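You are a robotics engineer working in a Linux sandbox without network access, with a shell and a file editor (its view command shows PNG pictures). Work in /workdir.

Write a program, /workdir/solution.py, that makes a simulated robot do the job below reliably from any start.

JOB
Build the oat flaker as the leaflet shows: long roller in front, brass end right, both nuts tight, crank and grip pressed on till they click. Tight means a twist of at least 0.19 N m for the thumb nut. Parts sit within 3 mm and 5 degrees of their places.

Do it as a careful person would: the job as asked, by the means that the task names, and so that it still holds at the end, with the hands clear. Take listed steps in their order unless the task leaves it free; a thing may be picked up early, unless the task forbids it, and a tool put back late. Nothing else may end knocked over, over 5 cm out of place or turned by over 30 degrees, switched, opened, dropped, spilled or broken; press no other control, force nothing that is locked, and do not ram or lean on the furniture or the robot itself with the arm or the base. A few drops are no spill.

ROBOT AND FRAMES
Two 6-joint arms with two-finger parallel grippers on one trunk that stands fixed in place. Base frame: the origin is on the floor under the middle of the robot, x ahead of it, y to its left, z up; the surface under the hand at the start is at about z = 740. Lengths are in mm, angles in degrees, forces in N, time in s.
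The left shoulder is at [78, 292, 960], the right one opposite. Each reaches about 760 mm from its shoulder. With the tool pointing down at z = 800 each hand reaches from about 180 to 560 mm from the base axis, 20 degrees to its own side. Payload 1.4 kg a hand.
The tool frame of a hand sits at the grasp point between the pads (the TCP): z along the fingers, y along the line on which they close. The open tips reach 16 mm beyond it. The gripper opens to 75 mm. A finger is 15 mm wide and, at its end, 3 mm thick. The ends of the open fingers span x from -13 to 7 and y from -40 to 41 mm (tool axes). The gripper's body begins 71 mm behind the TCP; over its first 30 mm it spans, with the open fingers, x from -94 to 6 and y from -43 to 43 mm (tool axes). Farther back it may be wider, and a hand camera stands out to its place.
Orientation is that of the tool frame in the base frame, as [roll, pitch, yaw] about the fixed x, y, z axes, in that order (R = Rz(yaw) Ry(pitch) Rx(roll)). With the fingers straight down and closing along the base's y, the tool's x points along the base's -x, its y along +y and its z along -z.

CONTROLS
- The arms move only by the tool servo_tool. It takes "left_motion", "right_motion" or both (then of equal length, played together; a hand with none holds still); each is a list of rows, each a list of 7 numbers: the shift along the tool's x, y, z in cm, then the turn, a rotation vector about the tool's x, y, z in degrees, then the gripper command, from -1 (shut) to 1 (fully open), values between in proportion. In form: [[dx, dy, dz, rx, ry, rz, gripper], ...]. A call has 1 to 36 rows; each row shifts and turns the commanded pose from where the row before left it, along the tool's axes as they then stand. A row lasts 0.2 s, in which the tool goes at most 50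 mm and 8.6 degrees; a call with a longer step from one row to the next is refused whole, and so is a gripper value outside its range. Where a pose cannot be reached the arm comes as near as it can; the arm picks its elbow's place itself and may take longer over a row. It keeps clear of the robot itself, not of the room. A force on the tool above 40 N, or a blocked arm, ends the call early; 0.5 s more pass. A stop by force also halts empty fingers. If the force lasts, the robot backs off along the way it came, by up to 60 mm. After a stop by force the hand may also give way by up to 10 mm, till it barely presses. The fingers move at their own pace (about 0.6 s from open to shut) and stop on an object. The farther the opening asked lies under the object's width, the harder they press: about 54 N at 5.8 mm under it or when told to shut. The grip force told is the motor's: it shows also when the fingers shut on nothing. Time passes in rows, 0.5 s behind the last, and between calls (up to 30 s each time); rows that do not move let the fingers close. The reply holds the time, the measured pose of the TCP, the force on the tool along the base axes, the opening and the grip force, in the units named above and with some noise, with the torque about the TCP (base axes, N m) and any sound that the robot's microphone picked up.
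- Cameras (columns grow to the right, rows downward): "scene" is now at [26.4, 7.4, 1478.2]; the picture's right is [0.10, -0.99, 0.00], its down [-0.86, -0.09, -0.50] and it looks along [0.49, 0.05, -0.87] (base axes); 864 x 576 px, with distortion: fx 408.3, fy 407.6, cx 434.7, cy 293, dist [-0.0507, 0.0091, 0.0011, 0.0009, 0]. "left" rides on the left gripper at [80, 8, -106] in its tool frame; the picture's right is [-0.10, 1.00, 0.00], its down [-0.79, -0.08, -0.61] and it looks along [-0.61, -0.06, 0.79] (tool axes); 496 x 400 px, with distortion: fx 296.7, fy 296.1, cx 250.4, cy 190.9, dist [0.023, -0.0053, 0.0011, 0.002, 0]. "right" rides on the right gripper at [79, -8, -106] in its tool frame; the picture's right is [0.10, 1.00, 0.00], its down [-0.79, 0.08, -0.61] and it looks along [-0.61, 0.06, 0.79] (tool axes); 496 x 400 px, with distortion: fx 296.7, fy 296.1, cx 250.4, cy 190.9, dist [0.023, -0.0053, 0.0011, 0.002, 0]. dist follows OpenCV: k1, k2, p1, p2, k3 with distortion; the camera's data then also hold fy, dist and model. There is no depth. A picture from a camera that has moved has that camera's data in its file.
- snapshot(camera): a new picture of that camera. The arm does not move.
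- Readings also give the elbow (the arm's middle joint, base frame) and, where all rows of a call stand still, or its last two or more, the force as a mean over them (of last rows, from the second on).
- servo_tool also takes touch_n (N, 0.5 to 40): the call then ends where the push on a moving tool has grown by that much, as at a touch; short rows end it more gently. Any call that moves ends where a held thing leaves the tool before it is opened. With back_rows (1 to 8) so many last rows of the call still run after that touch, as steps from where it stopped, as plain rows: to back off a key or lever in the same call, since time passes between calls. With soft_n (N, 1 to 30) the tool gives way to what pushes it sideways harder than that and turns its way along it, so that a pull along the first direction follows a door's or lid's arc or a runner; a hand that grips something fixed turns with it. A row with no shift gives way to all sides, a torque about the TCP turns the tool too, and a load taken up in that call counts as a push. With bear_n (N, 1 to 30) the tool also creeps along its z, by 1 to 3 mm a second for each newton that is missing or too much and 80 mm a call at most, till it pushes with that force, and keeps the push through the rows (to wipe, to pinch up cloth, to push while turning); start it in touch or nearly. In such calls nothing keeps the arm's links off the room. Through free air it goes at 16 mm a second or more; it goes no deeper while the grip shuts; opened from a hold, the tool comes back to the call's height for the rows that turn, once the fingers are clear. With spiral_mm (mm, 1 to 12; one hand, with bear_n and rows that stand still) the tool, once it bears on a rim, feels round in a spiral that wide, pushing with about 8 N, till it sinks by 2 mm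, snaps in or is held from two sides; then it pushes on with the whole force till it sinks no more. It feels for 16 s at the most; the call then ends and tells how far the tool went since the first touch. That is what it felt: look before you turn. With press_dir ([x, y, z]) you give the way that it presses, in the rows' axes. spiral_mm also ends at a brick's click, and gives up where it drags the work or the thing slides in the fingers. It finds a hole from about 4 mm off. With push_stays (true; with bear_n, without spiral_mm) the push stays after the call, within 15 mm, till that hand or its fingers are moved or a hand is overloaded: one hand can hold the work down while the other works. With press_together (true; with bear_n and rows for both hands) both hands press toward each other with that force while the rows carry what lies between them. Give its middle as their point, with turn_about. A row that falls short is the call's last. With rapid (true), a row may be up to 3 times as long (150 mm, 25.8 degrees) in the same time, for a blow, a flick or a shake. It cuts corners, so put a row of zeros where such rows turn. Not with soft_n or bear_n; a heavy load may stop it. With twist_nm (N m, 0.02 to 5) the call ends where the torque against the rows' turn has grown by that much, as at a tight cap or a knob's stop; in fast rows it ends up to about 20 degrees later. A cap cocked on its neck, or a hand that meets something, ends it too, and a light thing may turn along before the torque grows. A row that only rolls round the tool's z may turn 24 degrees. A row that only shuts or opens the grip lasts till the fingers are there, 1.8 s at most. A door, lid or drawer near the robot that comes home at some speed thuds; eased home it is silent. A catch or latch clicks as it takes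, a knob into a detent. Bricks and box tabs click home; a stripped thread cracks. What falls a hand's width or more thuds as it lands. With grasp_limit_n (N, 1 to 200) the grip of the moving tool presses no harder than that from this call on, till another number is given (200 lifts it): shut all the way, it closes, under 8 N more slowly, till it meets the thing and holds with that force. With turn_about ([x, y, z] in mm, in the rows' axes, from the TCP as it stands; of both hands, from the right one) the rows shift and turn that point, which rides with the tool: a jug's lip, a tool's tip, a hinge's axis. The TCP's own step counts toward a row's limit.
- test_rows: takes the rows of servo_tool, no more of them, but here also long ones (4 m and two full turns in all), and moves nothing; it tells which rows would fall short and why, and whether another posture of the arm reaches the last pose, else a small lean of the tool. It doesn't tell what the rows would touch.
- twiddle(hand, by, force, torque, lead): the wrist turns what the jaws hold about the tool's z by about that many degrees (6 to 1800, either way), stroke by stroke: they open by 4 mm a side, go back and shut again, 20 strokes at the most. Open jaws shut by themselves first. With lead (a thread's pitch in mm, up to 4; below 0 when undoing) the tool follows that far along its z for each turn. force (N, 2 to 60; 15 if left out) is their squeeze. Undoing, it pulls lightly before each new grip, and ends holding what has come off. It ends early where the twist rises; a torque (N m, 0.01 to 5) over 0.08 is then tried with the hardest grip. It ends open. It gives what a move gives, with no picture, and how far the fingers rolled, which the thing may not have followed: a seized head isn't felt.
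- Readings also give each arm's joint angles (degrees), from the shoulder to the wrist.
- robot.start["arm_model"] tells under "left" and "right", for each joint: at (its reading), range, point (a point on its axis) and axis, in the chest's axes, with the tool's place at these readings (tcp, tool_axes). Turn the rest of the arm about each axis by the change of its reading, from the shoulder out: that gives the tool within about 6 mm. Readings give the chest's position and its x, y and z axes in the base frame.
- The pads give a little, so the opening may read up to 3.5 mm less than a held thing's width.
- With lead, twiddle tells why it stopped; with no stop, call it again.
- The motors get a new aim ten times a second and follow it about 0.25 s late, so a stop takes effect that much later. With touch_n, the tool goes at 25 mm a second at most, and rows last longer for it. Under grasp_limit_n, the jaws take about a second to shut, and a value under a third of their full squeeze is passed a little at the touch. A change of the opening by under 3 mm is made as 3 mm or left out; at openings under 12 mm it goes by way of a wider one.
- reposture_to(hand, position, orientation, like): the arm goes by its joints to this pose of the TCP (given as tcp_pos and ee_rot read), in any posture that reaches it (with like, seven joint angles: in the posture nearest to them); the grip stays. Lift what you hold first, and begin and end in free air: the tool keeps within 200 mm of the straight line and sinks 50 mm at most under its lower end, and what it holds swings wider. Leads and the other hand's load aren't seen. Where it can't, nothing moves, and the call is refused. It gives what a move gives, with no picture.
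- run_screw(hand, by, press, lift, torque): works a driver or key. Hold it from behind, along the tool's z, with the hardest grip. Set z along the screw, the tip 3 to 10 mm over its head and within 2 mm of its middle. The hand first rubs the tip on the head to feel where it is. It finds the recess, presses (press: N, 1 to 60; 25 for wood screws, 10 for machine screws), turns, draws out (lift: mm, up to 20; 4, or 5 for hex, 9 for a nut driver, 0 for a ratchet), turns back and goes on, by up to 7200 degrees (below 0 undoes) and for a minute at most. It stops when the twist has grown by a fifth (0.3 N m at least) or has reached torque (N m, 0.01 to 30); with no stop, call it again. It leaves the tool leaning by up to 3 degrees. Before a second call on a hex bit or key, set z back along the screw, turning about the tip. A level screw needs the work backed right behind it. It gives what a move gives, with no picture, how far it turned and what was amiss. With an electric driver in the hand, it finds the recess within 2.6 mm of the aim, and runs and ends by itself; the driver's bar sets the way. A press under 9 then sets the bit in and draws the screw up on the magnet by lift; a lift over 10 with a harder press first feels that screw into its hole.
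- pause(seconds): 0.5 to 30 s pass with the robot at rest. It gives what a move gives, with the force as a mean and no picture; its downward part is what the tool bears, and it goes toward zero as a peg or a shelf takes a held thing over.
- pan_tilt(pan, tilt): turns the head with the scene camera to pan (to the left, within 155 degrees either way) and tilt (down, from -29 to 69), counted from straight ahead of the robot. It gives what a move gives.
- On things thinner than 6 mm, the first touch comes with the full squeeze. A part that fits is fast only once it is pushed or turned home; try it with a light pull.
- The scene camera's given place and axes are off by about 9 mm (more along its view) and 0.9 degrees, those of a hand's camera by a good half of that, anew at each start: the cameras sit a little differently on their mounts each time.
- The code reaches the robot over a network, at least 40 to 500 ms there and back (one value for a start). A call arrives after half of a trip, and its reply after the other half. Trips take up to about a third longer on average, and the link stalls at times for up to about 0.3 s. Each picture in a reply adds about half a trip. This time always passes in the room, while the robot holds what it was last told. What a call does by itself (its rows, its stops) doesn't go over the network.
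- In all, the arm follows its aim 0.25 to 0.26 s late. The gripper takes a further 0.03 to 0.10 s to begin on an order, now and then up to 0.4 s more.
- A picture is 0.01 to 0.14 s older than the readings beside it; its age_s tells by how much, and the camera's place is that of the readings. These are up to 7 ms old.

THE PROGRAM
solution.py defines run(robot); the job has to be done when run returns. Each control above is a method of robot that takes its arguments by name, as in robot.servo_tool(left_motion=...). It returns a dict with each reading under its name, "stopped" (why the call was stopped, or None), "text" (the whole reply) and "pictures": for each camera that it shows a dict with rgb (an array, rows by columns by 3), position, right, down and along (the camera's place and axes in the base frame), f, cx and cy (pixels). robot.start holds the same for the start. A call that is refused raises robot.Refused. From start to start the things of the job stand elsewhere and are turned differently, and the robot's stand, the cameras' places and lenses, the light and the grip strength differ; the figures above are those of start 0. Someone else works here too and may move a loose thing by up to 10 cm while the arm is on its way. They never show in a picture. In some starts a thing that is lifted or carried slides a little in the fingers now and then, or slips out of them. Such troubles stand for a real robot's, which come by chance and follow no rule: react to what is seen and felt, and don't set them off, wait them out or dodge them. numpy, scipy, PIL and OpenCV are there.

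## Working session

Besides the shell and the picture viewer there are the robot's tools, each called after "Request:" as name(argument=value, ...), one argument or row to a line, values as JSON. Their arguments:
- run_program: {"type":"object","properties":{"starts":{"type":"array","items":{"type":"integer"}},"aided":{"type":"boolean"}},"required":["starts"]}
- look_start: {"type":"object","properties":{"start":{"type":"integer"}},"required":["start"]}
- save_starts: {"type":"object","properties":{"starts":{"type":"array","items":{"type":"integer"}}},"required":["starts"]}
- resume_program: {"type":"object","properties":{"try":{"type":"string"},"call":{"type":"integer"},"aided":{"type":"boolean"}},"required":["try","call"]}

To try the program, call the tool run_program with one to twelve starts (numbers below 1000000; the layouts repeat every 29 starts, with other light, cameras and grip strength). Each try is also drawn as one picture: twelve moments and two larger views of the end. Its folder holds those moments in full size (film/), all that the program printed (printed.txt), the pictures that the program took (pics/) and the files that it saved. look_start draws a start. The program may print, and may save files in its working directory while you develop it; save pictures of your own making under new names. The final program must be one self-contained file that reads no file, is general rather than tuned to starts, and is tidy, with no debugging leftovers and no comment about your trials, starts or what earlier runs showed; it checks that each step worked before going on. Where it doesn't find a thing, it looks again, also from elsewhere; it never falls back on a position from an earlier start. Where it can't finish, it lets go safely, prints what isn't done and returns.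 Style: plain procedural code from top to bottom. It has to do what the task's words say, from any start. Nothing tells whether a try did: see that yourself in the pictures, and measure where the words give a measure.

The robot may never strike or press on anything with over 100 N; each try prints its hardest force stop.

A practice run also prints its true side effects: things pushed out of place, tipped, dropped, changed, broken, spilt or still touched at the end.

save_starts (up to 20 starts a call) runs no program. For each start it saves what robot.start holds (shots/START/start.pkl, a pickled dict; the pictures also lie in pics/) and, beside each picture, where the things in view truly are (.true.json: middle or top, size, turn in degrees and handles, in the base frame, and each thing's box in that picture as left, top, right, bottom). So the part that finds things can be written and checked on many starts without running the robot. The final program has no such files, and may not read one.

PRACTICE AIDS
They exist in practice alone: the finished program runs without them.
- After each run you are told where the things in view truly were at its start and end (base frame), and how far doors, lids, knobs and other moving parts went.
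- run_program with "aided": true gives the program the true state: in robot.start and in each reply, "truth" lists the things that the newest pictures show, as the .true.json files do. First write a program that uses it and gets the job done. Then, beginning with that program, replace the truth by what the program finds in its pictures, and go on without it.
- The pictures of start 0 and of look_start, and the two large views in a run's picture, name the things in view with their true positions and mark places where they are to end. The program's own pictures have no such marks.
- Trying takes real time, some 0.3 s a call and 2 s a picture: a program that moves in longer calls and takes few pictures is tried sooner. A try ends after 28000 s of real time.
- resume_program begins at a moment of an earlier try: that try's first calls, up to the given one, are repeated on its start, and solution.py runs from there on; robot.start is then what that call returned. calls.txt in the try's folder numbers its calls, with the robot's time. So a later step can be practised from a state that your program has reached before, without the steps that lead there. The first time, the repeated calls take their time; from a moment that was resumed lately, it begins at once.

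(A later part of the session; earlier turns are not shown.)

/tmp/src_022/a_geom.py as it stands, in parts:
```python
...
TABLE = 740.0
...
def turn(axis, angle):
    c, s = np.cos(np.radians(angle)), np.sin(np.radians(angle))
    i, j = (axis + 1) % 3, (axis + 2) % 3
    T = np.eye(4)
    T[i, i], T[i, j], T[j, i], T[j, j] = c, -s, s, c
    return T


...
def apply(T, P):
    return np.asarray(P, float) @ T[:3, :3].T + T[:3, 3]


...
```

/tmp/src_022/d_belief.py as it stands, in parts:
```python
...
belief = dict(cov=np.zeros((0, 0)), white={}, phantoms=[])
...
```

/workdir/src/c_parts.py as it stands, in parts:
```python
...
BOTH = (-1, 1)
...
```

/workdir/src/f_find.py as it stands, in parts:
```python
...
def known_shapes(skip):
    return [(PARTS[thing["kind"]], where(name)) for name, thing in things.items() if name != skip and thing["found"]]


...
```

```bash
cd /workdir && cat src/i_look.py; cat dev/wrap.py; cat dev/trace.txt; cat dev/fake2.py; cat dev/base.py
```

```text
# ------------------------------------------------------------------ looking

STOCK = dict(base=1, deck=1, box=1, lid=1, leaflet=1, hopper=1, long=1, short=1, rack=1, cheek=2, crank=1, keeper=2, grip=1, nut=2,
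             bearing=4)
FIXTURES = ("leaflet", "rack")
LOOKOUTS = [(x, y, TABLE) for x in (330, 560) for y in (-380, -130, 120, 340, 540)]


def begin(robot):
    arms.clear()
    things.clear()
    belief.update(cov=np.zeros((0, 0)), white={}, phantoms=[], reserved=[], clicked=False)
    for hand in HANDS:
        reading, picture = reading_in(robot.start, hand), robot.start["pictures"][hand]
        arms[hand] = dict(error=ARM_USUAL.copy(), block=new_block(ARM_SPREAD), reading=reading, aim=reading, opening=75.0, holds=None,
                          span=0.0, exit=None, trail=np.zeros(6), free=np.zeros(6), given=inv(reading) @ camera_place(picture),
                          mount=find_mount(new_view(picture), hand, robot.start[hand + "_grip_width"]))
    note_reply(robot.start)
    add_thing("scene", None)
    for kind, count in STOCK.items():
        for k in range(count):
            add_thing(kind if count == 1 else "%s %d" % (kind, k + 1), kind)


def look(robot, camera):
    reply = robot.snapshot(camera=camera)
    note_sound(reply)
    view = dict(new_view(reply["pictures"][camera]), rides=camera, mount=EYE, shades=[])
    if camera in HANDS:
        arm = arms[camera]
        note_reading(camera, camera_place(view) @ inv(arm["given"]))
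        if arm["mount"] is None and arm["width"] > 70:
            arm["mount"] = find_mount(view, camera, arm["width"])
        view["mount"] = MOUNT[camera] if arm["mount"] is None else arm["mount"]
        view["shades"] = [(shape, inv(view["mount"]) @ T) for shape, T in own_shades(camera, max(arm["width"], arm["span"]))]
    for hand in set(HANDS) - {camera}:
        T = where(hand)
        links = robot_shapes(hand, T, arms[hand]["width"]) + [(UPPER_LINK, chain(hand, joints_for(hand, T))[1], 0)]
        view["shades"] += [(shape, inv(camera_of(view)) @ U) for shape, U, _ in links]
    return view


def nearest_hand(point):
    return "left" if point[1] > 0 else "right"


def look_at(robot, hand, point, far, aside=0):
    """Takes a picture of a place with a hand's camera, from this far and, if it can, this much from the side."""
    world = surroundings(hand)
    for berth, more, swing, tilt in itertools.product((35, 20), (0, 50, 110, 180), (aside, aside / 2, 0, -25, 25), (0, 18, -15, 35, 50)):
        T = turn(2, heading(point - shoulder(hand)[:3, 3]) + swing) @ turn(1, -tilt) @ DOWN
        T[:3, 3] = point - apply(T @ MOUNT[hand], (0, 0, far + more))
        if slack(hand, T) > 4 and room(robot_shapes(hand, T, 75), world, berth) >= berth:
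            travel(robot, hand, T, 75)
            return look(robot, hand)
    raise Mishap("no place to look from")


def middle_of(name):
    return apply(where(name), PARTS[things[name]["kind"]]["mid"])


def loose_things():
    return [name for name, thing in things.items() if thing["found"] and thing["parent"] is None]


def near(point, reach):
    """The known things round a place that are not in a hand."""
    return [name for name, thing in things.items() if thing["found"] and thing["parent"] not in HANDS and name != "leaflet"
            and np.linalg.norm(middle_of(name) - point) < reach + PARTS[thing["kind"]]["radius"] / 2]


def missing():
    return [name for name, thing in things.items() if thing["kind"] and not thing["found"]]


def hunt(robot):
    """Looks from close by, all over the table and on top of the work, for the parts that the head camera does not show."""
    for aside in (0, 40, -40):
        spots = [(*middle_of(name)[:2], TABLE) for name in missing() if things[name]["fell"]]
        for spot in np.array(spots + [(*middle_of("base")[:2], TABLE)] * bool(spots) + LOOKOUTS):
            if not set(missing()) - set(FIXTURES):
                return
            hand = nearest_hand(spot - (0, aside, 0))
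            park(robot, OTHER[hand])
            try:
                view = look_at(robot, hand, spot, 300, aside)
            except Mishap:
                continue
            confirm(view, near(spot, 160))
            for name in missing():
                if name != "leaflet" and not search(view, name, spot, 200, 0.52) and things[name]["fell"]:
                    search(view, name, middle_of("base"), 95, 0.55, 137.9 if things["deck"]["placed"] else 18.7)


def note_bench(view):
    """Notes the bounds within which there must be table, given that it is about square to the robot: as far as things lie on it
    and, at the sides, as far as the picture shows it unbroken."""
    feet = [P[:2] for shape, T in known_shapes(None) for P in apply(T, shape["points"]) if P[2] < TABLE + 15]
    for side in BOTH:
        ys = max(side * y for _, y in feet) + np.arange(0, 200, 4)
        lines = apply(inv(camera_of(view)), [[(x, side * y, TABLE) for y in ys] for x in range(380, 600, 10)])
        tone = look_up(cv2.blur(view["tone"], (3, 3))[None], 0, pixels(view, lines))
        whole = np.cumprod(np.linalg.norm(tone[:, 3:] - tone[:, :-3], axis=2) < 0.07, axis=1).sum(1)
        feet.append((480, side * (ys[int(np.percentile(whole, 75))] - 40)))
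    normals = np.array([turn(2, side + slant)[:2, 0] for side in range(0, 360, 90) for slant in (-6, 0, 6)])
    belief["bench"] = np.c_[normals, -(np.array(feet) @ normals.T).max(0)]


def survey(robot):
    """Finds all things with the head camera, and ties both hands' cameras to it by way of the base."""
    note_reply(robot.pan_tilt(pan=5, tilt=60))
    for hand in HANDS:
        park(robot, hand, 75)
    put("scene", None, camera_place(robot.snapshot(camera="scene")["pictures"]["scene"]), spread((9, 9, 12), 1.0))
    view = look(robot, "scene")
    for name in missing():
        search(view, name, least=dict(base=0.35, leaflet=0.2).get(name, 0.47))
    if not things["base"]["found"]:
        hunt(robot)
    for hand in HANDS:
        fits = 0
        for aside, far in ((0, 340), (30, 320), (-25, 380), (15, 420)):
            fits += fits < 2 and tie_in(look_at(robot, hand, apply(where("base"), (0, 0, 30)), far, aside * SIDE[hand]))
        park(robot, hand)
    hunt(robot)
    note_bench(view)


def refresh(robot):
    """Checks with the head camera that the loose things are still where they were, and finds those that are not."""
    for hand in HANDS:
        park(robot, hand)
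    view, gone = look(robot, "scene"), []
    for root in set(loose_things()) - set(FIXTURES):
        name = max(members_of(root), key=lambda name: shown(view, name))
        if shown(view, name) > 0.6 * whole_length(view, PARTS[things[name]["kind"]], inv(camera_of(view)) @ where(name)):
            if judged(view, name, covers_for(view, name))["merit"] < 0.4:
                gone.append(root)
    for root in sorted(gone):
        if len(members_of(root)) > 1:
            track_loose(view, root, 8)
        else:
            search(view, root, middle_of(root), 135)
    for name in missing():
        if name not in FIXTURES and not search(view, name, middle_of(name), 135):
            search(view, name)
    hunt(robot)


# ================= dev wrapper (not part of the final program)
import pickle, time, traceback, base64, zlib, os
np.set_printoptions(precision=1, suppress=True, linewidth=250)
DEV = dict(depth=0, calls=0, view=None, t=0.0, f=None, truth=None)
def log(*a):
    if DEV["f"] is None: DEV["f"] = open("log.txt", "w")
    print("%4d %5.0f %s%s" % (DEV["calls"], DEV["t"], " " * DEV["depth"], " ".join(map(str, a))), file=DEV["f"], flush=True)
def tw(T):
    d = untwist(T); return np.r_[d[:3], np.degrees(d[3:])]
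def flush_view():
    v = DEV["view"]
    if v is None: return
    DEV["view"] = None
    try:
        back = inv(camera_of(v))
        rec = dict(call=v["call"], snap=DEV["snaps"], rides=v["rides"], mount=v["mount"], cam=camera_of(v), truth=v["truth"], lens={k: v[k] for k in ("f", "fy", "cx", "cy", "dist")},
                   things={n: (t["kind"], back @ where(n), t["parent"]) for n, t in things.items() if t["found"]},
                   width={h: arms[h]["width"] for h in HANDS}, tool={h: where(h) for h in HANDS}, reading={h: arms[h]["reading"] for h in HANDS})
        with open("looks.pkl", "ab") as f: pickle.dump(rec, f)
    except Exception: traceback.print_exc()
class Spy:
    def __init__(s, r): s.r = r; s.start = r.start; s.Refused = r.Refused
    def __getattr__(s, k):
        f = getattr(s.r, k)
        def g(**kw):
            flush_view()
            out = f(**kw); DEV["calls"] += 1; DEV["snaps"] = DEV.get("snaps", 0) + (k == "snapshot"); DEV["t"] = out.get("time_s", DEV["t"]); DEV["truth"] = out.get("truth")
            if k not in ("snapshot", "servo_tool") or out.get("stopped") or "out of reach" in out["text"] or out.get("heard"):
                log("CALL", k, {a: b for a, b in kw.items() if "motion" not in a}, "|", " ".join(l for l in out["text"].split("\n") if not l.startswith(("left_", "right_", "chest", "head", "time_s")))[:700])
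            if k != "snapshot":
                with open("calls.pkl", "ab") as f2: pickle.dump((DEV["calls"], k, kw, {a: b for a, b in out.items() if a not in ("pictures", "truth")}, {h: arms[h]["aim"] for h in arms}), f2)
            return out
        return g
def short(a):
    if isinstance(a, Spy): return ""
    if isinstance(a, dict) and "rgb" in a: return ""
    if isinstance(a, dict) and "side" in a: return "[%s side%d h%d]" % (a["hand"], a["side"], a["height"])
    if isinstance(a, dict) and "opening" in a: return "[%s g%d open%.0f cost%.1f way%s]" % (a["hand"], a.get("g", -1), a["opening"], a.get("cost", 0), np.round(a["way"]))
    if isinstance(a, dict) and "host" in a: return "<%s>" % a["name"]
    if isinstance(a, dict) and "merit" in a: return "q%.2f c%.2f m%.2f" % (a["quality"], a.get("colour", 0), a["merit"])
    if isinstance(a, dict): return str({k: round(float(v), 2) for k, v in a.items()}) if all(np.isscalar(v) and not isinstance(v, str) for v in a.values()) else "{..}"
    if isinstance(a, np.ndarray) and a.ndim == 1 and a.size > 3: return "%.0f..%.0f" % (a[0], a[-1])
    if isinstance(a, list) and len(a) > 6 and np.isscalar(a[0]): return "%.0f*%d" % (a[0], len(a))
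    if isinstance(a, np.ndarray): return str(np.round(a[:3, 3])) if a.shape == (4, 4) else str(np.round(a)) if a.size < 4 else ""
    if isinstance(a, (list, tuple, set)): return "(" + ",".join(short(x) for x in list(a)[:4]) + ")"
    return "%.1f" % a if isinstance(a, float) else str(a)
def fit_state(fit):
    T = inv(where(fit["host"]) @ fit["local"]) @ where(fit["name"]); R = fit["local"][:3, :3]; d = tw(T); a = arms[fit["hand"]]
    return "off %s rot %s F %s" % (R @ d[:3], R @ d[3:], np.round(a["force"]))
def trace(name, enter=True):
    f = globals().get(name)
    if f is None: return
    def g(*a, **kw):
        t0 = time.process_time(); args = " ".join(filter(None, map(short, a)))
        if enter: log(name, args); DEV["depth"] += 1
        try: out = f(*a, **kw)
        finally: DEV["depth"] -= enter
        dt = time.process_time() - t0
        fit = [x for x in a if isinstance(x, dict) and "host" in x and things[x["name"]]["parent"] in HANDS]
        if not enter or out is not None or fit: log(name, args if not enter else "", "->", short(out) if out is not None else "", fit_state(fit[0]) if fit else "", "(%.0fs)" % dt if dt > 2 else "")
        return out
    globals()[name] = g
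for _n in "survey refresh hunt take set_down move_aside fetch insert let_go check_seated".split() + EXTRA_TRACE: trace(_n)
for _n in "search travel push inspect common_grasp stopover set_opening".split() + EXTRA_LEAF: trace(_n, False)
_look, _track, _confirm = look, track, confirm
def look(robot, camera):
    v = _look(robot, camera); v["call"] = DEV["calls"]; v["truth"] = DEV["truth"]; DEV["view"] = v; return v
def track(view, name, mover, *a, **kw):
    b = inv(camera_of(view)) @ where(name); out = _track(view, name, mover, *a, **kw)
    log("track", name, out, " ".join(DEV.get("j", [])[-2:]), "moved", tw(inv(b) @ inv(camera_of(view)) @ where(name))); return out
_judged = judged
def judged(*a, **kw):
    f = _judged(*a, **kw); DEV["j"] = DEV.get("j", [])[-1:] + ["m%.2f/q%.2f/L%d/s%.0f" % (f["merit"], f["quality"], f["length"], f.get("strain", 0))]; return f
def confirm(view, names, *a, **kw):
    out = _confirm(view, names, *a, **kw)
    if out: log("confirm", " ".join("%s:%.2f" % (n.replace(" ", ""), m) for n, m in out.items()))
    return out
def after_tight(robot, hand): pass
def save_state(tag):
    pickle.dump(dict(arms=arms, things=things, belief=belief, calls=DEV["calls"]), open("state_%s.pkl" % tag, "wb"))
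def load_state(robot):
    s = pickle.loads(zlib.decompress(base64.b85decode(STATE)))
    arms.update(s["arms"]); things.update(s["things"]); belief.update(s["belief"]); DEV["calls"] = s["calls"]; belief.setdefault("clicked", False)
    for a in arms.values(): a.setdefault("exit", None); a.setdefault("trail", np.zeros(6))
    for t in things.values(): t.setdefault("vouched", False)
_run, _begin, _survey = run, begin, survey
def _marked(k, step):
    def g(robot, *a):
        if not FIRST <= k <= LAST: return
        log("==== STEP", k, STEPS[k][0]); t0 = time.time()
        try: step(robot, *a)
        except Exception as e:
            if not isinstance(e, (Mishap, robot.Refused)): log(traceback.format_exc()); print(traceback.format_exc()[-300:])
            log("MISHAP", e); DEV["mis", k] = DEV.get(("mis", k), 0) + 1
            if DEV["mis", k] > (int(MOST) if "did not click" not in str(e) else 0):
                if k < 9: raise RuntimeError("too many mishaps: %s" % e)
                log("==== SKIPPED", k); print("skipped", k)
                if k == 14 and things["crank"]["parent"]: things["crank"]["placed"] = True
                return
            raise Mishap(str(e))
        log("==== DONE", k, "%.0fs" % (time.time() - t0)); save_state("%02d" % (k + 1)); DEV["done"] = k
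    return g
def run(robot):
    global begin, survey, STEPS
    robot = Spy(robot); t0 = time.time()
    if STATE: begin, survey = load_state, lambda robot: None
    else:
        def survey(robot): _survey(robot); save_state("00")
    ALL = [(s[0], _marked(k, s[1]), *s[2:]) for k, s in enumerate(STEPS)]
    names = STEPS
    class Part(list):
        def __iter__(s): return iter(ALL[FIRST:LAST + 1])
    STEPS = Part(names)
    try: (AFTER or _run)(robot)
    except Exception:
        log(traceback.format_exc()); print(traceback.format_exc()[-500:])
    flush_view(); save_state("end")
    print("last step done", DEV.get("done"), "calls", DEV["calls"], "real %.0f cpu %.0f sim %.0f" % (time.time() - t0, time.process_time(), DEV["t"]))
look_at slide_base recover put_away slide_in slide_on line_up slip_on find_swing start_box clear reach_for run_down press_home touch uncover is_in_place examine hand_over haul
tie_in plan_slide lead find_among meeting
log=lambda *a:None
bearing_on=lambda hand,T,*a:joint_aim(hand,T)
track=lambda *a:True
def examine(robot,name):
    p=middle_of(name); h=nearest_hand(p); park(robot,OTHER[h]); look_at(robot,h,p,150+1.5*PARTS[things[name]['kind']]['radius'],0); things[name]['examined']=True; OUT.append('E')
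after_tight=lambda *a:None
def find_swing(robot):
    look_at(robot, "right", apply(where("base"), (105, -5, 75)), 240, 35); put('crank','long',shift(86),spread(.3,.3))
_rd,_ns,_pc,_pp=run_down,nut_stroke,press_home,press_pose
TW=[0]
def twist_felt(hand): TW[0]+=.2; return TW[0]
def run_down(robot,name,seat):
    W.update(left=24,right=24); TW[0]=0; h=_rd(robot,name,seat); W.clear(); return h
def nut_stroke(name,seat):
    h,g=_ns(name,seat); OUT.append('N%s%d'%(h[0],len(g)*6)); return h,g
def press_pose(hand,name,point,way):
    T=_pp(hand,name,point,way); OUT.append('P%s%d/%.2f'%(hand[0],np.degrees(np.arccos(min(1,T[:3,2]@way))),np.linalg.norm(lead_for(hand,T,point,way)[3:]))); return T
def press_home(robot,*a): _pc(robot,*a); belief['clicked']=True
import pickle,sys,time,glob,json,os
for f in sorted(glob.glob('/workdir/src/[a-y]_*.py')): exec(compile(open(f).read(),f,'exec'))
from scipy.spatial.transform import Rotation
np.set_printoptions(precision=2,suppress=True,linewidth=200)
def pose(r,h):
    T=shift(*r[h+'_tcp_pos']); T[:3,:3]=Rotation.from_euler('xyz',r[h+'_ee_rot'],degrees=True).as_matrix(); return T
src=open('/workdir/dev/off.py').read(); exec(src[src.index('def draw'):src.index('def setup')])
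def load(run,tag='end'):
    s=pickle.load(open('/workdir/runs/%s/state_%s.pkl'%(run,tag),'rb')); arms.clear(); things.clear(); arms.update(s['arms']); things.update(s['things']); belief.update(s['belief'])
def tw(T):
    d=untwist(T); return np.r_[d[:3],np.degrees(d[3:])]
```

```bash
cd /workdir && cat >> dev/fake2.py <<'EOF'
def note_bench(view=None):
    feet = [P[:2] for shape, T in known_shapes(None) for P in apply(T, shape["points"]) if P[2] < TABLE + 15]
    for side in BOTH: feet.append((480, side * (max(side * y for _, y in feet) + 40)))
    normals = np.array([turn(2, side + slant)[:2, 0] for side in range(0, 360, 90) for slant in (-6, 0, 6)])
    belief["bench"] = np.c_[normals, -(np.array(feet) @ normals.T).max(0)]
EOF
sed -i 's/^look_at slide_base/spot_on look_at slide_base/' dev/trace.txt; mv dev/states/13.pkl /tmp/13_bad.pkl; (bash dev/all.sh > /tmp/all.txt 2>&1 &) ; cat src/h_plan.py src/g_move.py
```

```text
# ------------------------------------------------------------------ choosing how to hold a part

PAD_POINTS = (((-5, 0), 0.0), ((-1.5, 7), 0.2), ((0.5, 13), 0.7), ((4.3, 13.4), 1.1), ((-3.3, 13.4), 1.1))
STANDOFF = 45.0


def grasps_of(shape):
    """All ways to pinch a part: the tool's pose in the part's frame, the width, and how poor a hold it is."""
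    if "grasps" not in shape:
        rows = []
        for centre, axis, width, fault in shape["pinches"]:
            across = np.cross(axis, X if abs(axis[0]) < 0.7 else Y)
            across = -Z if abs(axis[2]) < 0.01 else across
            lever = shape["centre"] - centre
            poor = fault + 0.008 * np.linalg.norm(lever) + 0.012 * abs(np.cross(lever, Z) @ axis)
            for side in BOTH:
                for angle in range(0, 360, 15):
                    for (x, z), shallow in PAD_POINTS:
                        rows.append((frame(centre, side * axis, across) @ turn(1, angle) @ shift(-x, 0, -z), width, poor + shallow, fault))
        shape["grasps"] = dict(zip(("pose", "width", "cost", "fault"), map(np.array, zip(*rows))), fits={})
    return shape["grasps"]


def openings_for(width):
    return [min(75.0, max(width + more, 13.0)) for more in (16, 10, 6)]


def self_fit(shape, g):
    """The openings with which the hand is clear of the part itself in this grasp."""
    grasps = grasps_of(shape)
    if g not in grasps["fits"]:
        world, T = bounded([(shape, EYE, 0.0)]), grasps["pose"][g]
        body = [(PALM, T, 3.0), (LENS, T @ MOUNT["left"], 12.0)]
        good = room(body, world, 1.0, -1e6) >= 1 and room(finger_shapes(T, grasps["width"][g] + 3), world, 0.5, -1e6) >= 0.5
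        grasps["fits"][g] = [width for width in openings_for(grasps["width"][g])
                             if good and room(finger_shapes(T, width), world, 1.2, -1e6) >= 1.2]
    return grasps["fits"][g]


def pose_cost(hand, T, width, ways=()):
    """How awkward tool poses are for a hand, with these shifts of them; infinite if out of reach or in the table."""
    spare = slack(hand, T)
    for way in ways:
        spare = np.minimum(spare, slack(hand, shift(*way) @ T) + 1)
    tips = T[..., 2, 3] + 16 * T[..., 2, 2] + np.minimum(-5 * T[..., 2, 0], 6.3 * T[..., 2, 0]) - np.abs(T[..., 2, 1]) * (width / 2 + 6)
    body = T[..., 2, 3] + (T[..., 2, :3] @ LOW_POINTS[hand].T).min(-1)
    gaze = T[..., 2, :3] @ MOUNT[hand][:3, 2]
    cost = 3.0 / (1 + np.maximum(spare, 0) / 4) + 0.5 * (1 + T[..., 2, 2]) + 0.05 * np.maximum(TABLE + 25 - body, 0) + 2 * np.maximum(gaze + 0.3, 0)
    return np.where((spare > 0.5) & (tips > TABLE + 0.8) & (body > TABLE + 3) & (T[..., 2, 2] < 0.1), cost, np.inf)


def access(hand, T, openings, world):
    """An opening and a straight way out from the tool pose T, past all things, or None."""
    up = Z - T[2, 1] * T[:3, 1]
    for opening in openings:
        if room(robot_shapes(hand, T, opening), world, 0.7) < 0.7:
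            continue
        for way in (-T[:3, 2], up - T[:3, 2], up):
            way = way * STANDOFF / (np.linalg.norm(way) + 1e-9)
            if slack(hand, shift(*way) @ T) > 0 and all(
                    room(robot_shapes(hand, shift(*way * share) @ T, opening), world, need) >= need
                    for share, need in ((1.0, 5.0), (0.2, 0.7), (0.45, 0.7), (0.7, 1.5))):
                return opening, way
    return None


def stance(name, pose, out=25 * Z, fine=False, likes=None):
    """The costs of all grasps on a part at a pose that it leaves or reaches along `out`, by hand, like pose and grasp."""
    shape = PARTS[things[name]["kind"]]
    grasps, likes = grasps_of(shape), shape["alike"] if likes is None else likes
    T = (pose @ likes)[:, None] @ grasps["pose"]
    cost = np.array([pose_cost(hand, T, grasps["width"], (out,)) for hand in HANDS])
    if fine:
        cost[:, :, grasps["fault"] >= ROUGH] = np.inf
    worlds = [surroundings(hand, (name,), PARKED[OTHER[hand]]) for hand in HANDS]
    return dict(shape=shape, pose=pose, likes=likes, out=out, tools=T, cost=cost, worlds=worlds, known={})


def checked_hold(at, h, g):
    """The cheapest way for a hand to take a grasp without touching anything else, or None."""
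    if (h, g) not in at["known"]:
        at["known"][h, g] = None
        shape, hand, openings = at["shape"], HANDS[h], self_fit(at["shape"], g)
        for v in np.argsort(at["cost"][h, :, g])[:8] if openings else ():
            if not np.isfinite(at["cost"][h, v, g]):
                break
            T, width, pose = at["tools"][v, g], grasps_of(shape)["width"][g], at["pose"] @ at["likes"][v]
            cramped = 4 - room(finger_shapes(T, width - 1), at["worlds"][h], 4.0, TABLE - 2)
            found = cramped < 2.5 and access(hand, T, openings, bounded(at["worlds"][h]["items"] + [(shape, pose, 0.0)]))
            shares = np.linspace(0, 1, 2 + int(np.linalg.norm(at["out"]) / 25))[1:]
            if found and all(room(robot_shapes(hand, shift(*at["out"] * share) @ T, width), at["worlds"][h], 0.7) >= 0.7 for share in shares):
                cost = at["cost"][h, v, g] + 0.06 * (width + 16 - found[0]) + 0.5 * cramped
                at["known"][h, g] = dict(hand=hand, g=g, like=at["likes"][v], opening=found[0], way=found[1], cost=cost, pose=pose)
                break
    return at["known"][h, g]


def ranked(cost, most):
    order = np.argsort(cost, axis=None)[:most]
    return [np.unravel_index(k, cost.shape) for k in order[np.isfinite(cost.ravel()[order])]]


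def common_grasp(start, end):
    """The best grasp that is good both where a part is and where it goes."""
    own = grasps_of(start["shape"])["cost"]
    cost = start["cost"].min(1) + end["cost"].min(1) + own
    best, least = None, np.inf
    for h, g in ranked(cost, 900):
        if cost[h, g] >= least - 0.1:
            break
        holds = checked_hold(end, h, g) and (checked_hold(start, h, g), checked_hold(end, h, g))
        if holds and holds[0] and holds[0]["cost"] + holds[1]["cost"] + own[g] < least:
            best, least = holds, holds[0]["cost"] + holds[1]["cost"] + own[g]
    return best


def varied_holds(at, most=60):
    """Good holds on a part, for each direction from which a hand can come a deep one and a shallow one."""
    grasps, found = grasps_of(at["shape"]), {}
    for h, g in ranked(at["cost"].min(1) + grasps["cost"], 1200):
        key = (h, g % len(PAD_POINTS) < 2, *np.round(grasps["pose"][g, :3, 1:3].ravel(), 2))
        if key not in found and len(found) < most and checked_hold(at, h, g):
            found[key] = checked_hold(at, h, g)
    return list(found.values())


def hold_costs(shape, poses, holds):
    """For each pose of a part, the cost of the best of these holds there."""
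    grasps, best = grasps_of(shape), np.full(len(poses), np.inf)
    for hold in holds:
        T = poses[:, None] @ (shape["alike"] @ grasps["pose"][hold["g"]])
        cost = pose_cost(hold["hand"], T, grasps["width"][hold["g"]], (25 * Z,)).min(1)
        best = np.minimum(best, cost + hold["cost"] + grasps["cost"][hold["g"]])
    return best


def only(at, holds):
    """A stance limited to the grasps of these holds."""
    cost = np.full_like(at["cost"], np.inf)
    for hold in holds:
        h = HANDS.index(hold["hand"])
        cost[h, :, hold["g"]] = at["cost"][h, :, hold["g"]] + hold["cost"]
    return cost


def spare_poses(name):
    """Poses in which a part could be put down, clear of all else and of the room that is kept for the work, and how crowded each is."""
    shape = PARTS[things[name]["kind"]]
    spots = np.array([(x, y, TABLE) for x in range(260, 640, 12) for y in range(-560, 620, 12)], float)
    apart = 25 - (spots[:, :2] @ belief["bench"][:, :2].T + belief["bench"][:, 2]).max(1) * 2
    for other, T in known_shapes(name) + belief["reserved"]:
        P = apply(inv(T), spots + (0, 0, 10))
        apart = np.minimum(apart, np.linalg.norm(P - np.clip(P, other["low"], other["high"]), axis=1) - 0.12 * other["high"][2])
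    apart -= min(shape["radius"], np.linalg.norm(shape["points"] - shape["centre"], axis=1).max())
    far = np.hypot(spots[:, 0] - 60, np.abs(spots[:, 1]) - 300)
    crowding, kept = 0.03 * np.maximum(40 - apart, 0) + 0.004 * np.maximum(far - 400, 0) + 0.02 * np.maximum(290 - far, 0), []
    for k in np.argsort(crowding):
        if len(kept) < 70 and apart[k] > -0.25 * shape["radius"] and all(np.linalg.norm(spots[k] - spots[j]) > 28 + apart[k] / 2 for j in kept):
            kept.append(k)
    rests = shape["rests"][1:] if things[name]["kind"] in ("long", "short") else shape["rests"]
    rows = [(shift(*spots[k]) @ turn(2, yaw) @ rest, crowding[k] + 0.7 * max(r + 1 - shape["usual"], 0))
            for r, rest in enumerate(rests) for k in kept for yaw in range(0, 360 // len(shape["twins"]), 30)]
    return np.reshape([row[0] for row in rows], (-1, 4, 4)), np.array([row[1] for row in rows])


def is_free(name, pose):
    return all(clearance(PARTS[things[name]["kind"]], pose, other, T, 14.0) >= 14 for other, T in known_shapes(name) + belief["reserved"])


def leaning(shape, poses, axis, angle):
    """Poses of a part that is tipped about one of its own axes, so little that it falls back when let go. Others lie in the table."""
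    tipped = [poses @ shift(*shape["centre"]) @ turn(axis, share * angle) @ shift(*-shape["centre"]) for share in (1, 1.3)]
    low, lower = ((T[:, 2, :3] @ shape["points"].T).min(1) + T[:, 2, 3] for T in tipped)
    tipped[0][:, 2, 3] += np.where(lower < low - 0.05, TABLE + 1 - low, -500)
    return tipped[0]


def stopover(name, start, finals, turn_over):
    """A grasp and a spare pose for a part: one from which it can be taken into a final hold, or one on another side.

    Where the hand cannot tilt far enough to set it down flat, it is let go leaning."""
    shape, firsts = start["shape"], varied_holds(start, 90)
    poses, cost = spare_poses(name)
    cost += 0.002 * np.linalg.norm(poses[:, :3, 3] - start["pose"][:3, 3], axis=1)
    if finals:
        cost += hold_costs(shape, poses, finals)
    if turn_over:
        cost[((shape["alike"][:, :3, :3] @ start["pose"][2, :3]) @ poses[:, 2, :3].T).max(0) > 0.9] = np.inf
    poses, cost = poses[np.isfinite(cost)], cost[np.isfinite(cost)]
    for puts in [poses] + [leaning(shape, poses, axis, 20 * side) for axis in range(3) for side in BOTH if finals or turn_over]:
        for k, in ranked(hold_costs(shape, puts, firsts) + cost, 40):
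            there = is_free(name, poses[k]) and stance(name, puts[k])
            holds = there and common_grasp(start, dict(there, cost=only(there, firsts)))
            there = holds and stance(name, poses[k])
            if holds and (not finals or varied_holds(dict(there, cost=only(there, finals)), 1)):
                return holds[0], dict(holds[1], lands=poses[k] @ holds[1]["like"])
    return None


def meeting(name, start, finals):
    """A way to pass a part from hand to hand into one of the final holds.

    Returns the giver's holds where the part lies and in the air, and the taker's holds in the air and at the end."""
    shape = start["shape"]
    grasps, world = grasps_of(shape), surroundings("left", (name,), PARKED["right"])
    spots = dice.uniform((290, -220, 830), (460, 260, 1080), (12000, 3))
    apart = np.linalg.norm(spots[:, None] - np.clip(spots[:, None], world["low"], world["high"]), axis=2).min(1)
    poses = np.array([frame(spot, np.cross(way, other), way) @ shift(*-shape["centre"])
                      for spot, (way, other) in zip(spots, dice.normal(size=(len(spots), 2, 3)))])[apart > 45 + shape["radius"]]
    costs, pairs = {}, []
    for first, final in itertools.product(varied_holds(start), finals):
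        if first["hand"] != final["hand"] and grasps["fault"][first["g"]] < LOOSE:
            A = grasps["pose"][first["g"]]
            pairs += [(sum(hold["cost"] + grasps["cost"][hold["g"]] for hold in (first, final)) + facing, first, final, v)
                      for v, facing in enumerate((shape["alike"] @ grasps["pose"][final["g"]])[:, :3, 2] @ A[:3, 2]) if facing < 0.3]
    for _, first, final, v in sorted(pairs, key=lambda pair: pair[0])[:1500]:
        holds, likes = (first, final), (EYE, shape["alike"][v])
        tools = [like @ grasps["pose"][hold["g"]] for hold, like in zip(holds, likes)]
        widths = [grasps["width"][hold["g"]] for hold in holds]
        if room(finger_shapes(tools[0], widths[0]), bounded(finger_shapes(tools[1], widths[1])), 5, -1e6) < 5:
            continue
        keys = [(hold["hand"], hold["g"], k * v) for k, hold in enumerate(holds)]
        for key, T, width in zip(keys, tools, widths):
            if key not in costs:
                costs[key] = pose_cost(key[0], poses @ T, width)
        for k, in ranked(costs[keys[0]] + costs[keys[1]] + 0.004 * poses[:, 2, 3], 3):
            aloft = []
            for hold, like, T, other, width in zip(holds, likes, tools, tools[::-1], widths[::-1]):
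                there = bounded(surroundings(hold["hand"], (name,), poses[k] @ other, width)["items"] + [(shape, poses[k], 0.0)])
                found = access(hold["hand"], poses[k] @ T, self_fit(shape, hold["g"])[:2], there)
                if not found:
                    break
                aloft.append(dict(hold, opening=found[0], way=found[1], pose=poses[k] @ like))
            if len(aloft) == 2:
                return first, *aloft, final
    return None


# ------------------------------------------------------------------ moving

class Mishap(Exception):
    """A step did not go as meant and has to be tried again."""


PLATFORM = hull_of([box((-100, 160), 420, (700, 862)), *[rod(2, (60, 300 * s), 55, (862, 1010), n=12) for s in BOTH]], 15.0)
PARKED = {hand: shift(220, 520 * SIDE[hand], 1010) @ turn(2, 40 * SIDE[hand]) @ DOWN for hand in HANDS}
OTHER = dict(left="right", right="left")
LOW_POINTS = {hand: np.vstack([PALM["points"][:8] + (0, 0, 4), apply(MOUNT[hand], LENS["points"]) + (5, 0, 0)]) for hand in HANDS}
dice = np.random.default_rng(0)


def reading_in(reply, hand):
    roll, pitch, yaw = reply[hand + "_ee_rot"]
    return shift(*reply[hand + "_tcp_pos"]) @ turn(2, yaw) @ turn(1, pitch) @ turn(0, roll)


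def note_sound(reply):
    belief["clicked"] |= any(word in str(reply.get("heard")) for word in ("snap", "click"))


def note_reply(reply):
    for hand, arm in arms.items():
        note_reading(hand, reading_in(reply, hand))
        arm.update(width=reply[hand + "_grip_width"], force=np.array(reply[hand + "_ft_force"]), torque=np.array(reply[hand + "_torque"]))
    note_sound(reply)


def slack(hand, T):
    """How many degrees the tightest joint has to spare with the tool truly at T; below zero T is out of reach."""
    error, foot = arms[hand]["error"], shoulder(hand)
    q = joints_for(hand, foot @ inv(twist(error[15:21])) @ inv(foot) @ T) - np.degrees(error[:6])
    return np.minimum(q - JOINT_LOW, JOINT_HIGH - q).min(-1)


def bounded(items):
    """Shapes with their poses, berths and bounding boxes."""
    points = [apply(T, shape["points"]) for shape, T, _ in items]
    return dict(items=items, low=np.array([P.min(0) for P in points]), high=np.array([P.max(0) for P in points]))


def load_of(hand, T):
    name = arms[hand]["holds"]
    return [(PARTS[things[name]["kind"]], T @ things[name]["local"], 0.0)] if name else []


def surroundings(hand, skip=(), idle=None, span=0.0):
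    """All that a hand must keep clear of. `idle` is where the other hand will be, and `span` the width of what it will hold there."""
    other = OTHER[hand]
    T, span = (where(other), arms[other]["span"]) if idle is None else (idle, span)
    items = [(PARTS[thing["kind"]], where(name), 12.0 if thing["kind"] == "leaflet" else 0.0) for name, thing in things.items()
             if thing["kind"] and thing["found"] and name not in skip and thing["parent"] != hand]
    arm = [(shape, U, 2 + 1.5 * berth if span else 12 + berth) for shape, U, berth in robot_shapes(other, T, span or 75)]
    return bounded(items + [(PLATFORM, EYE, 0.0)] + arm)


def room(shapes, world, most, floor=TABLE):
    """The least distance from the shapes to the world and the table, as far as it is under `most`."""
    for shape, T, berth in shapes:
        P = apply(T, shape["points"])
        low, high = P.min(0), P.max(0)
        most = min(most, low[2] - floor - berth)
        for k in np.flatnonzero(((world["low"] < high + most + berth + 22) & (world["high"] > low - most - berth - 22)).all(1)):
            other, U, more = world["items"][k]
            if (world["low"][k] < high + most + berth + more).all() and (world["high"][k] > low - most - berth - more).all():
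                most = min(most, clearance(other, U, shape, T, most + berth + more + 0.01) - berth - more)
        if most < -1:
            break
    return most


def play(robot, paths, **options):
    """Sends each hand through its list of aims, one a row, with the opening that is set for it."""
    count = max(len(path) for path in paths.values())
    for first in range(0, count, 36):
        rows = {}
        for hand, path in paths.items():
            arm, rows[hand + "_motion"] = arms[hand], []
            for k in range(first, min(first + 36, count)):
                aim = path[min(k, len(path) - 1)]
                step = untwist(inv(arm["aim"]) @ aim)
                rows[hand + "_motion"].append([*map(float, step[:3] / 10), *map(float, np.degrees(step[3:])), float(arm["opening"] / 37.5 - 1)])
                arm["aim"] = arm["aim"] @ twist(step)
        reply = robot.servo_tool(**rows, **options)
        note_reply(reply)
        lost = [hand for hand, arm in arms.items() if arm["holds"] and (
            arm["width"] < 0.3 * arm["span"] - 0.5 or "(%s hand): the held thing left" % hand in (reply["stopped"] or ""))]
        if lost or reply["stopped"] or "out of reach" in reply["text"]:
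            for hand in paths:
                arms[hand]["aim"] = arms[hand]["reading"]
            for hand in lost:
                lose(arms[hand]["holds"])
                arms[hand].update(holds=None, span=0.0)
            raise Mishap(reply["stopped"] or ("a part slipped out" if lost else "a pose was out of reach"))
    return reply


def lose(name):
    """Notes that a part is no longer where it was believed to be, and may lie on any side."""
    lay(name, where(name))
    things[name].update(found=False, fell=True)


def line(A, B, step, degrees=7.0):
    """Poses along the straight way from A to B, with shorter steps toward the end."""
    distance, angle = gap(A, B)
    n = int(max(distance / step, angle / degrees) * 1.3) + 1
    return [blend(A, B, 1 - (1 - (k + 1) / n) ** 1.3) for k in range(n)]


def joint_aim(hand, goal):
    """The joint angles to aim at, so that the tool truly comes to the goal."""
    return joints_for(hand, reading_for(hand, goal)) + arms[hand]["trail"]


def note_trail(hand, share=1.0):
    """Notes by how much the joints of a hand trail their aims: all of it in free air, a share of it where it might touch something."""
    arm = arms[hand]
    arm["trail"] = arm["trail"] + share * (joints_for(hand, arm["aim"]) - joints_for(hand, arm["reading"]) - arm["trail"])
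    if share == 1:
        arm["free"] = arm["trail"]


def play_joints(robot, rows, **options):
    """Sends each hand through its rows of joint angles."""
    paths = {hand: [arms[hand]["aim"]] for hand in rows}
    for row in zip(*rows.values()):
        goals = {hand: chain(hand, q)[-1] for hand, q in zip(rows, row)}
        count = 1 + int(max(max(np.divide(gap(paths[hand][-1], T), (45, 8.3))) for hand, T in goals.items()))
        for hand, T in goals.items():
            paths[hand] += [blend(paths[hand][-1], T, (k + 1) / count) for k in range(count)]
    return play(robot, {hand: path[1:] for hand, path in paths.items()}, **options)


def glide(robot, hand, goal, step=12.0, shake=False):
    """Moves the tool straight to a goal. A fading shake at the end frees the joints of their friction."""
    rows = [joint_aim(hand, T) for T in line(where(hand), goal, step)]
    if shake:
        rows = rows[:-1] + [rows[-1] + size * FRICTION for size in np.repeat([1.6, -1.35, 1.1, -0.8, 0.5], 2)] + rows[-1:]
    play_joints(robot, {hand: rows})


def settle(robot, hand, goal, mm=1.2, degrees=0.8, tries=2):
    """Brings the tool closely to a goal in free air."""
    arm = arms[hand]
    for _ in range(tries):
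        glide(robot, hand, goal, 9, True)
        distance, angle = gap(where(hand), goal)
        if gap(chain(hand, joints_for(hand, arm["reading"]) + arm["free"])[-1], arm["aim"])[0] > 15:
            arm["trail"] = arm["free"]
            relax(robot, hand)
            raise Mishap("the %s hand met something" % hand)
        note_trail(hand, 0.95 if distance > 2 else 0.6)
        if distance < mm and angle < degrees:
            return


def lead_for(hand, T, point, force, torque=0.0):
    """By how much the aims of the soft joints have to lead for the tool at T to bear on a point with a force (N) and torque (N mm)."""
    frames = chain(hand, joints_for(hand, T))
    return np.array([F[:3, axis] @ (np.cross(point - F[:3, 3], force) + torque) for F, axis in zip(frames, JOINT_AXES)]) / STIFFNESS


def bearing_on(hand, T, point, force, torque=0.0):
    """The joint angles to aim at, so that the tool stays at T while it bears on a point."""
    return joint_aim(hand, T) + lead_for(hand, T, point, force, torque)


def relax(robot, *hands):
    """Lets hands stop pushing."""
    play_joints(robot, {hand: np.linspace(joints_for(hand, arms[hand]["aim"]), joint_aim(hand, where(hand)), 4)[1:] for hand in hands})


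def set_opening(robot, hand, opening, squeeze=200):
    arms[hand]["opening"] = min(opening, 75.0)
    play(robot, {hand: [arms[hand]["aim"]] * 3}, grasp_limit_n=squeeze)


def route(hand, goal, width, berth):
    """Joint angles to pass through on a way to the goal that keeps a berth from all things, or None."""
    world, start = surroundings(hand), where(hand)

    def shapes(T):
        return load_of(hand, T) + robot_shapes(hand, T, width)

    ends = [(T, room(shapes(T), world, berth + 2)) for T in (start, goal)]

    def free(a, b):
        n = int(np.abs(b - a) @ (0.4, 0.4, 0.3, 0.2, 0.2, 0.15) / 1.2) + 1
        for k in sorted(range(1, n + 1), key=lambda k: -(k & -k)):
            T = chain(hand, a + (b - a) * k / n)[-1]
            need = min(berth, *[least - 1.5 + berth / 120 * np.dot(gap(T, end), (1, 1.5)) for end, least in ends])
            if room(shapes(T), world, need) < need:
                return False
        return True

    def raised(q, by, nod):
        return np.clip(q + (0, -by, 0, by * nod, 0, 0), JOINT_LOW, JOINT_HIGH)

    a, b = joints_for(hand, start), joints_for(hand, goal)
    if free(a, b):
        return [a, b]
    trees = [[[a]], [[b]]]
    lifts = [(by, nod) for by in (10, 20, 32) for nod in (1, 0)]
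    for n in range(300):
        own, far = trees[n % 2], trees[1 - n % 2]
        if n < 2 * len(lifts):
            path = own[0]
            q = raised(path[-1], *lifts[n // 2])
        else:
            path = own[dice.integers(len(own))]
            q = raised(path[-1] + dice.normal(size=6) * (12, 8, 14, 16, 16, 25) * dice.uniform(0.2, 1.5), dice.uniform(0, 15), dice.uniform())
        if free(path[-1], q):
            own.append(path + [q])
            for other in sorted(far, key=lambda other: np.abs(other[-1] - q).sum() - 30 * (len(other) > 1))[:2]:
                if free(q, other[-1]):
                    whole = own[-1] + other[::-1]
                    return whole[::-1] if n % 2 else whole
    return None


def travel(robot, hand, goal, opening=None):
    """Moves a hand round all that is in its way, and sets its opening meanwhile."""
    arm = arms[hand]
    width = arm["span"] if arm["holds"] else max(arm["width"], opening or 0)
    corners = route(hand, goal, width, 18.0) or route(hand, goal, width, 10.0) or route(hand, goal, width, 5.0)
    if not corners:
        raise Mishap("no free way for the %s hand" % hand)
    if opening is not None:
        arm["opening"] = min(opening, 75.0)
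    if gap(arm["aim"], arm["reading"])[0] > 5:
        arm["aim"] = arm["reading"]
    corners = [joints_for(hand, arm["aim"])] + [joints_for(hand, reading_for(hand, chain(hand, q)[-1])) for q in corners[1:]]
    path, fastest = [arm["aim"]], 30.0 if arm["holds"] else 45.0
    for a, b in zip(corners, corners[1:]):
        poses = [chain(hand, q)[-1] for q in np.linspace(a, b, 2 + int(np.abs(b - a).max() / 0.6))]
        for T, after in zip(poses[1:], poses[2:]):
            distance, angle = gap(path[-1], after)
            if distance > min(fastest, 10 + 0.6 * min(gap(T, end)[0] for end in (poses[0], poses[-1]))) or angle > 8:
                path.append(T)
        path.append(poses[-1])
    arm["exit"] = None
    play(robot, {hand: path[1:] + path[-1:]})
    arm["exit"] = goal
    note_trail(hand)


def park(robot, hand, opening=None):
    if gap(where(hand), PARKED[hand])[0] > 30:
        travel(robot, hand, PARKED[hand], opening)
```

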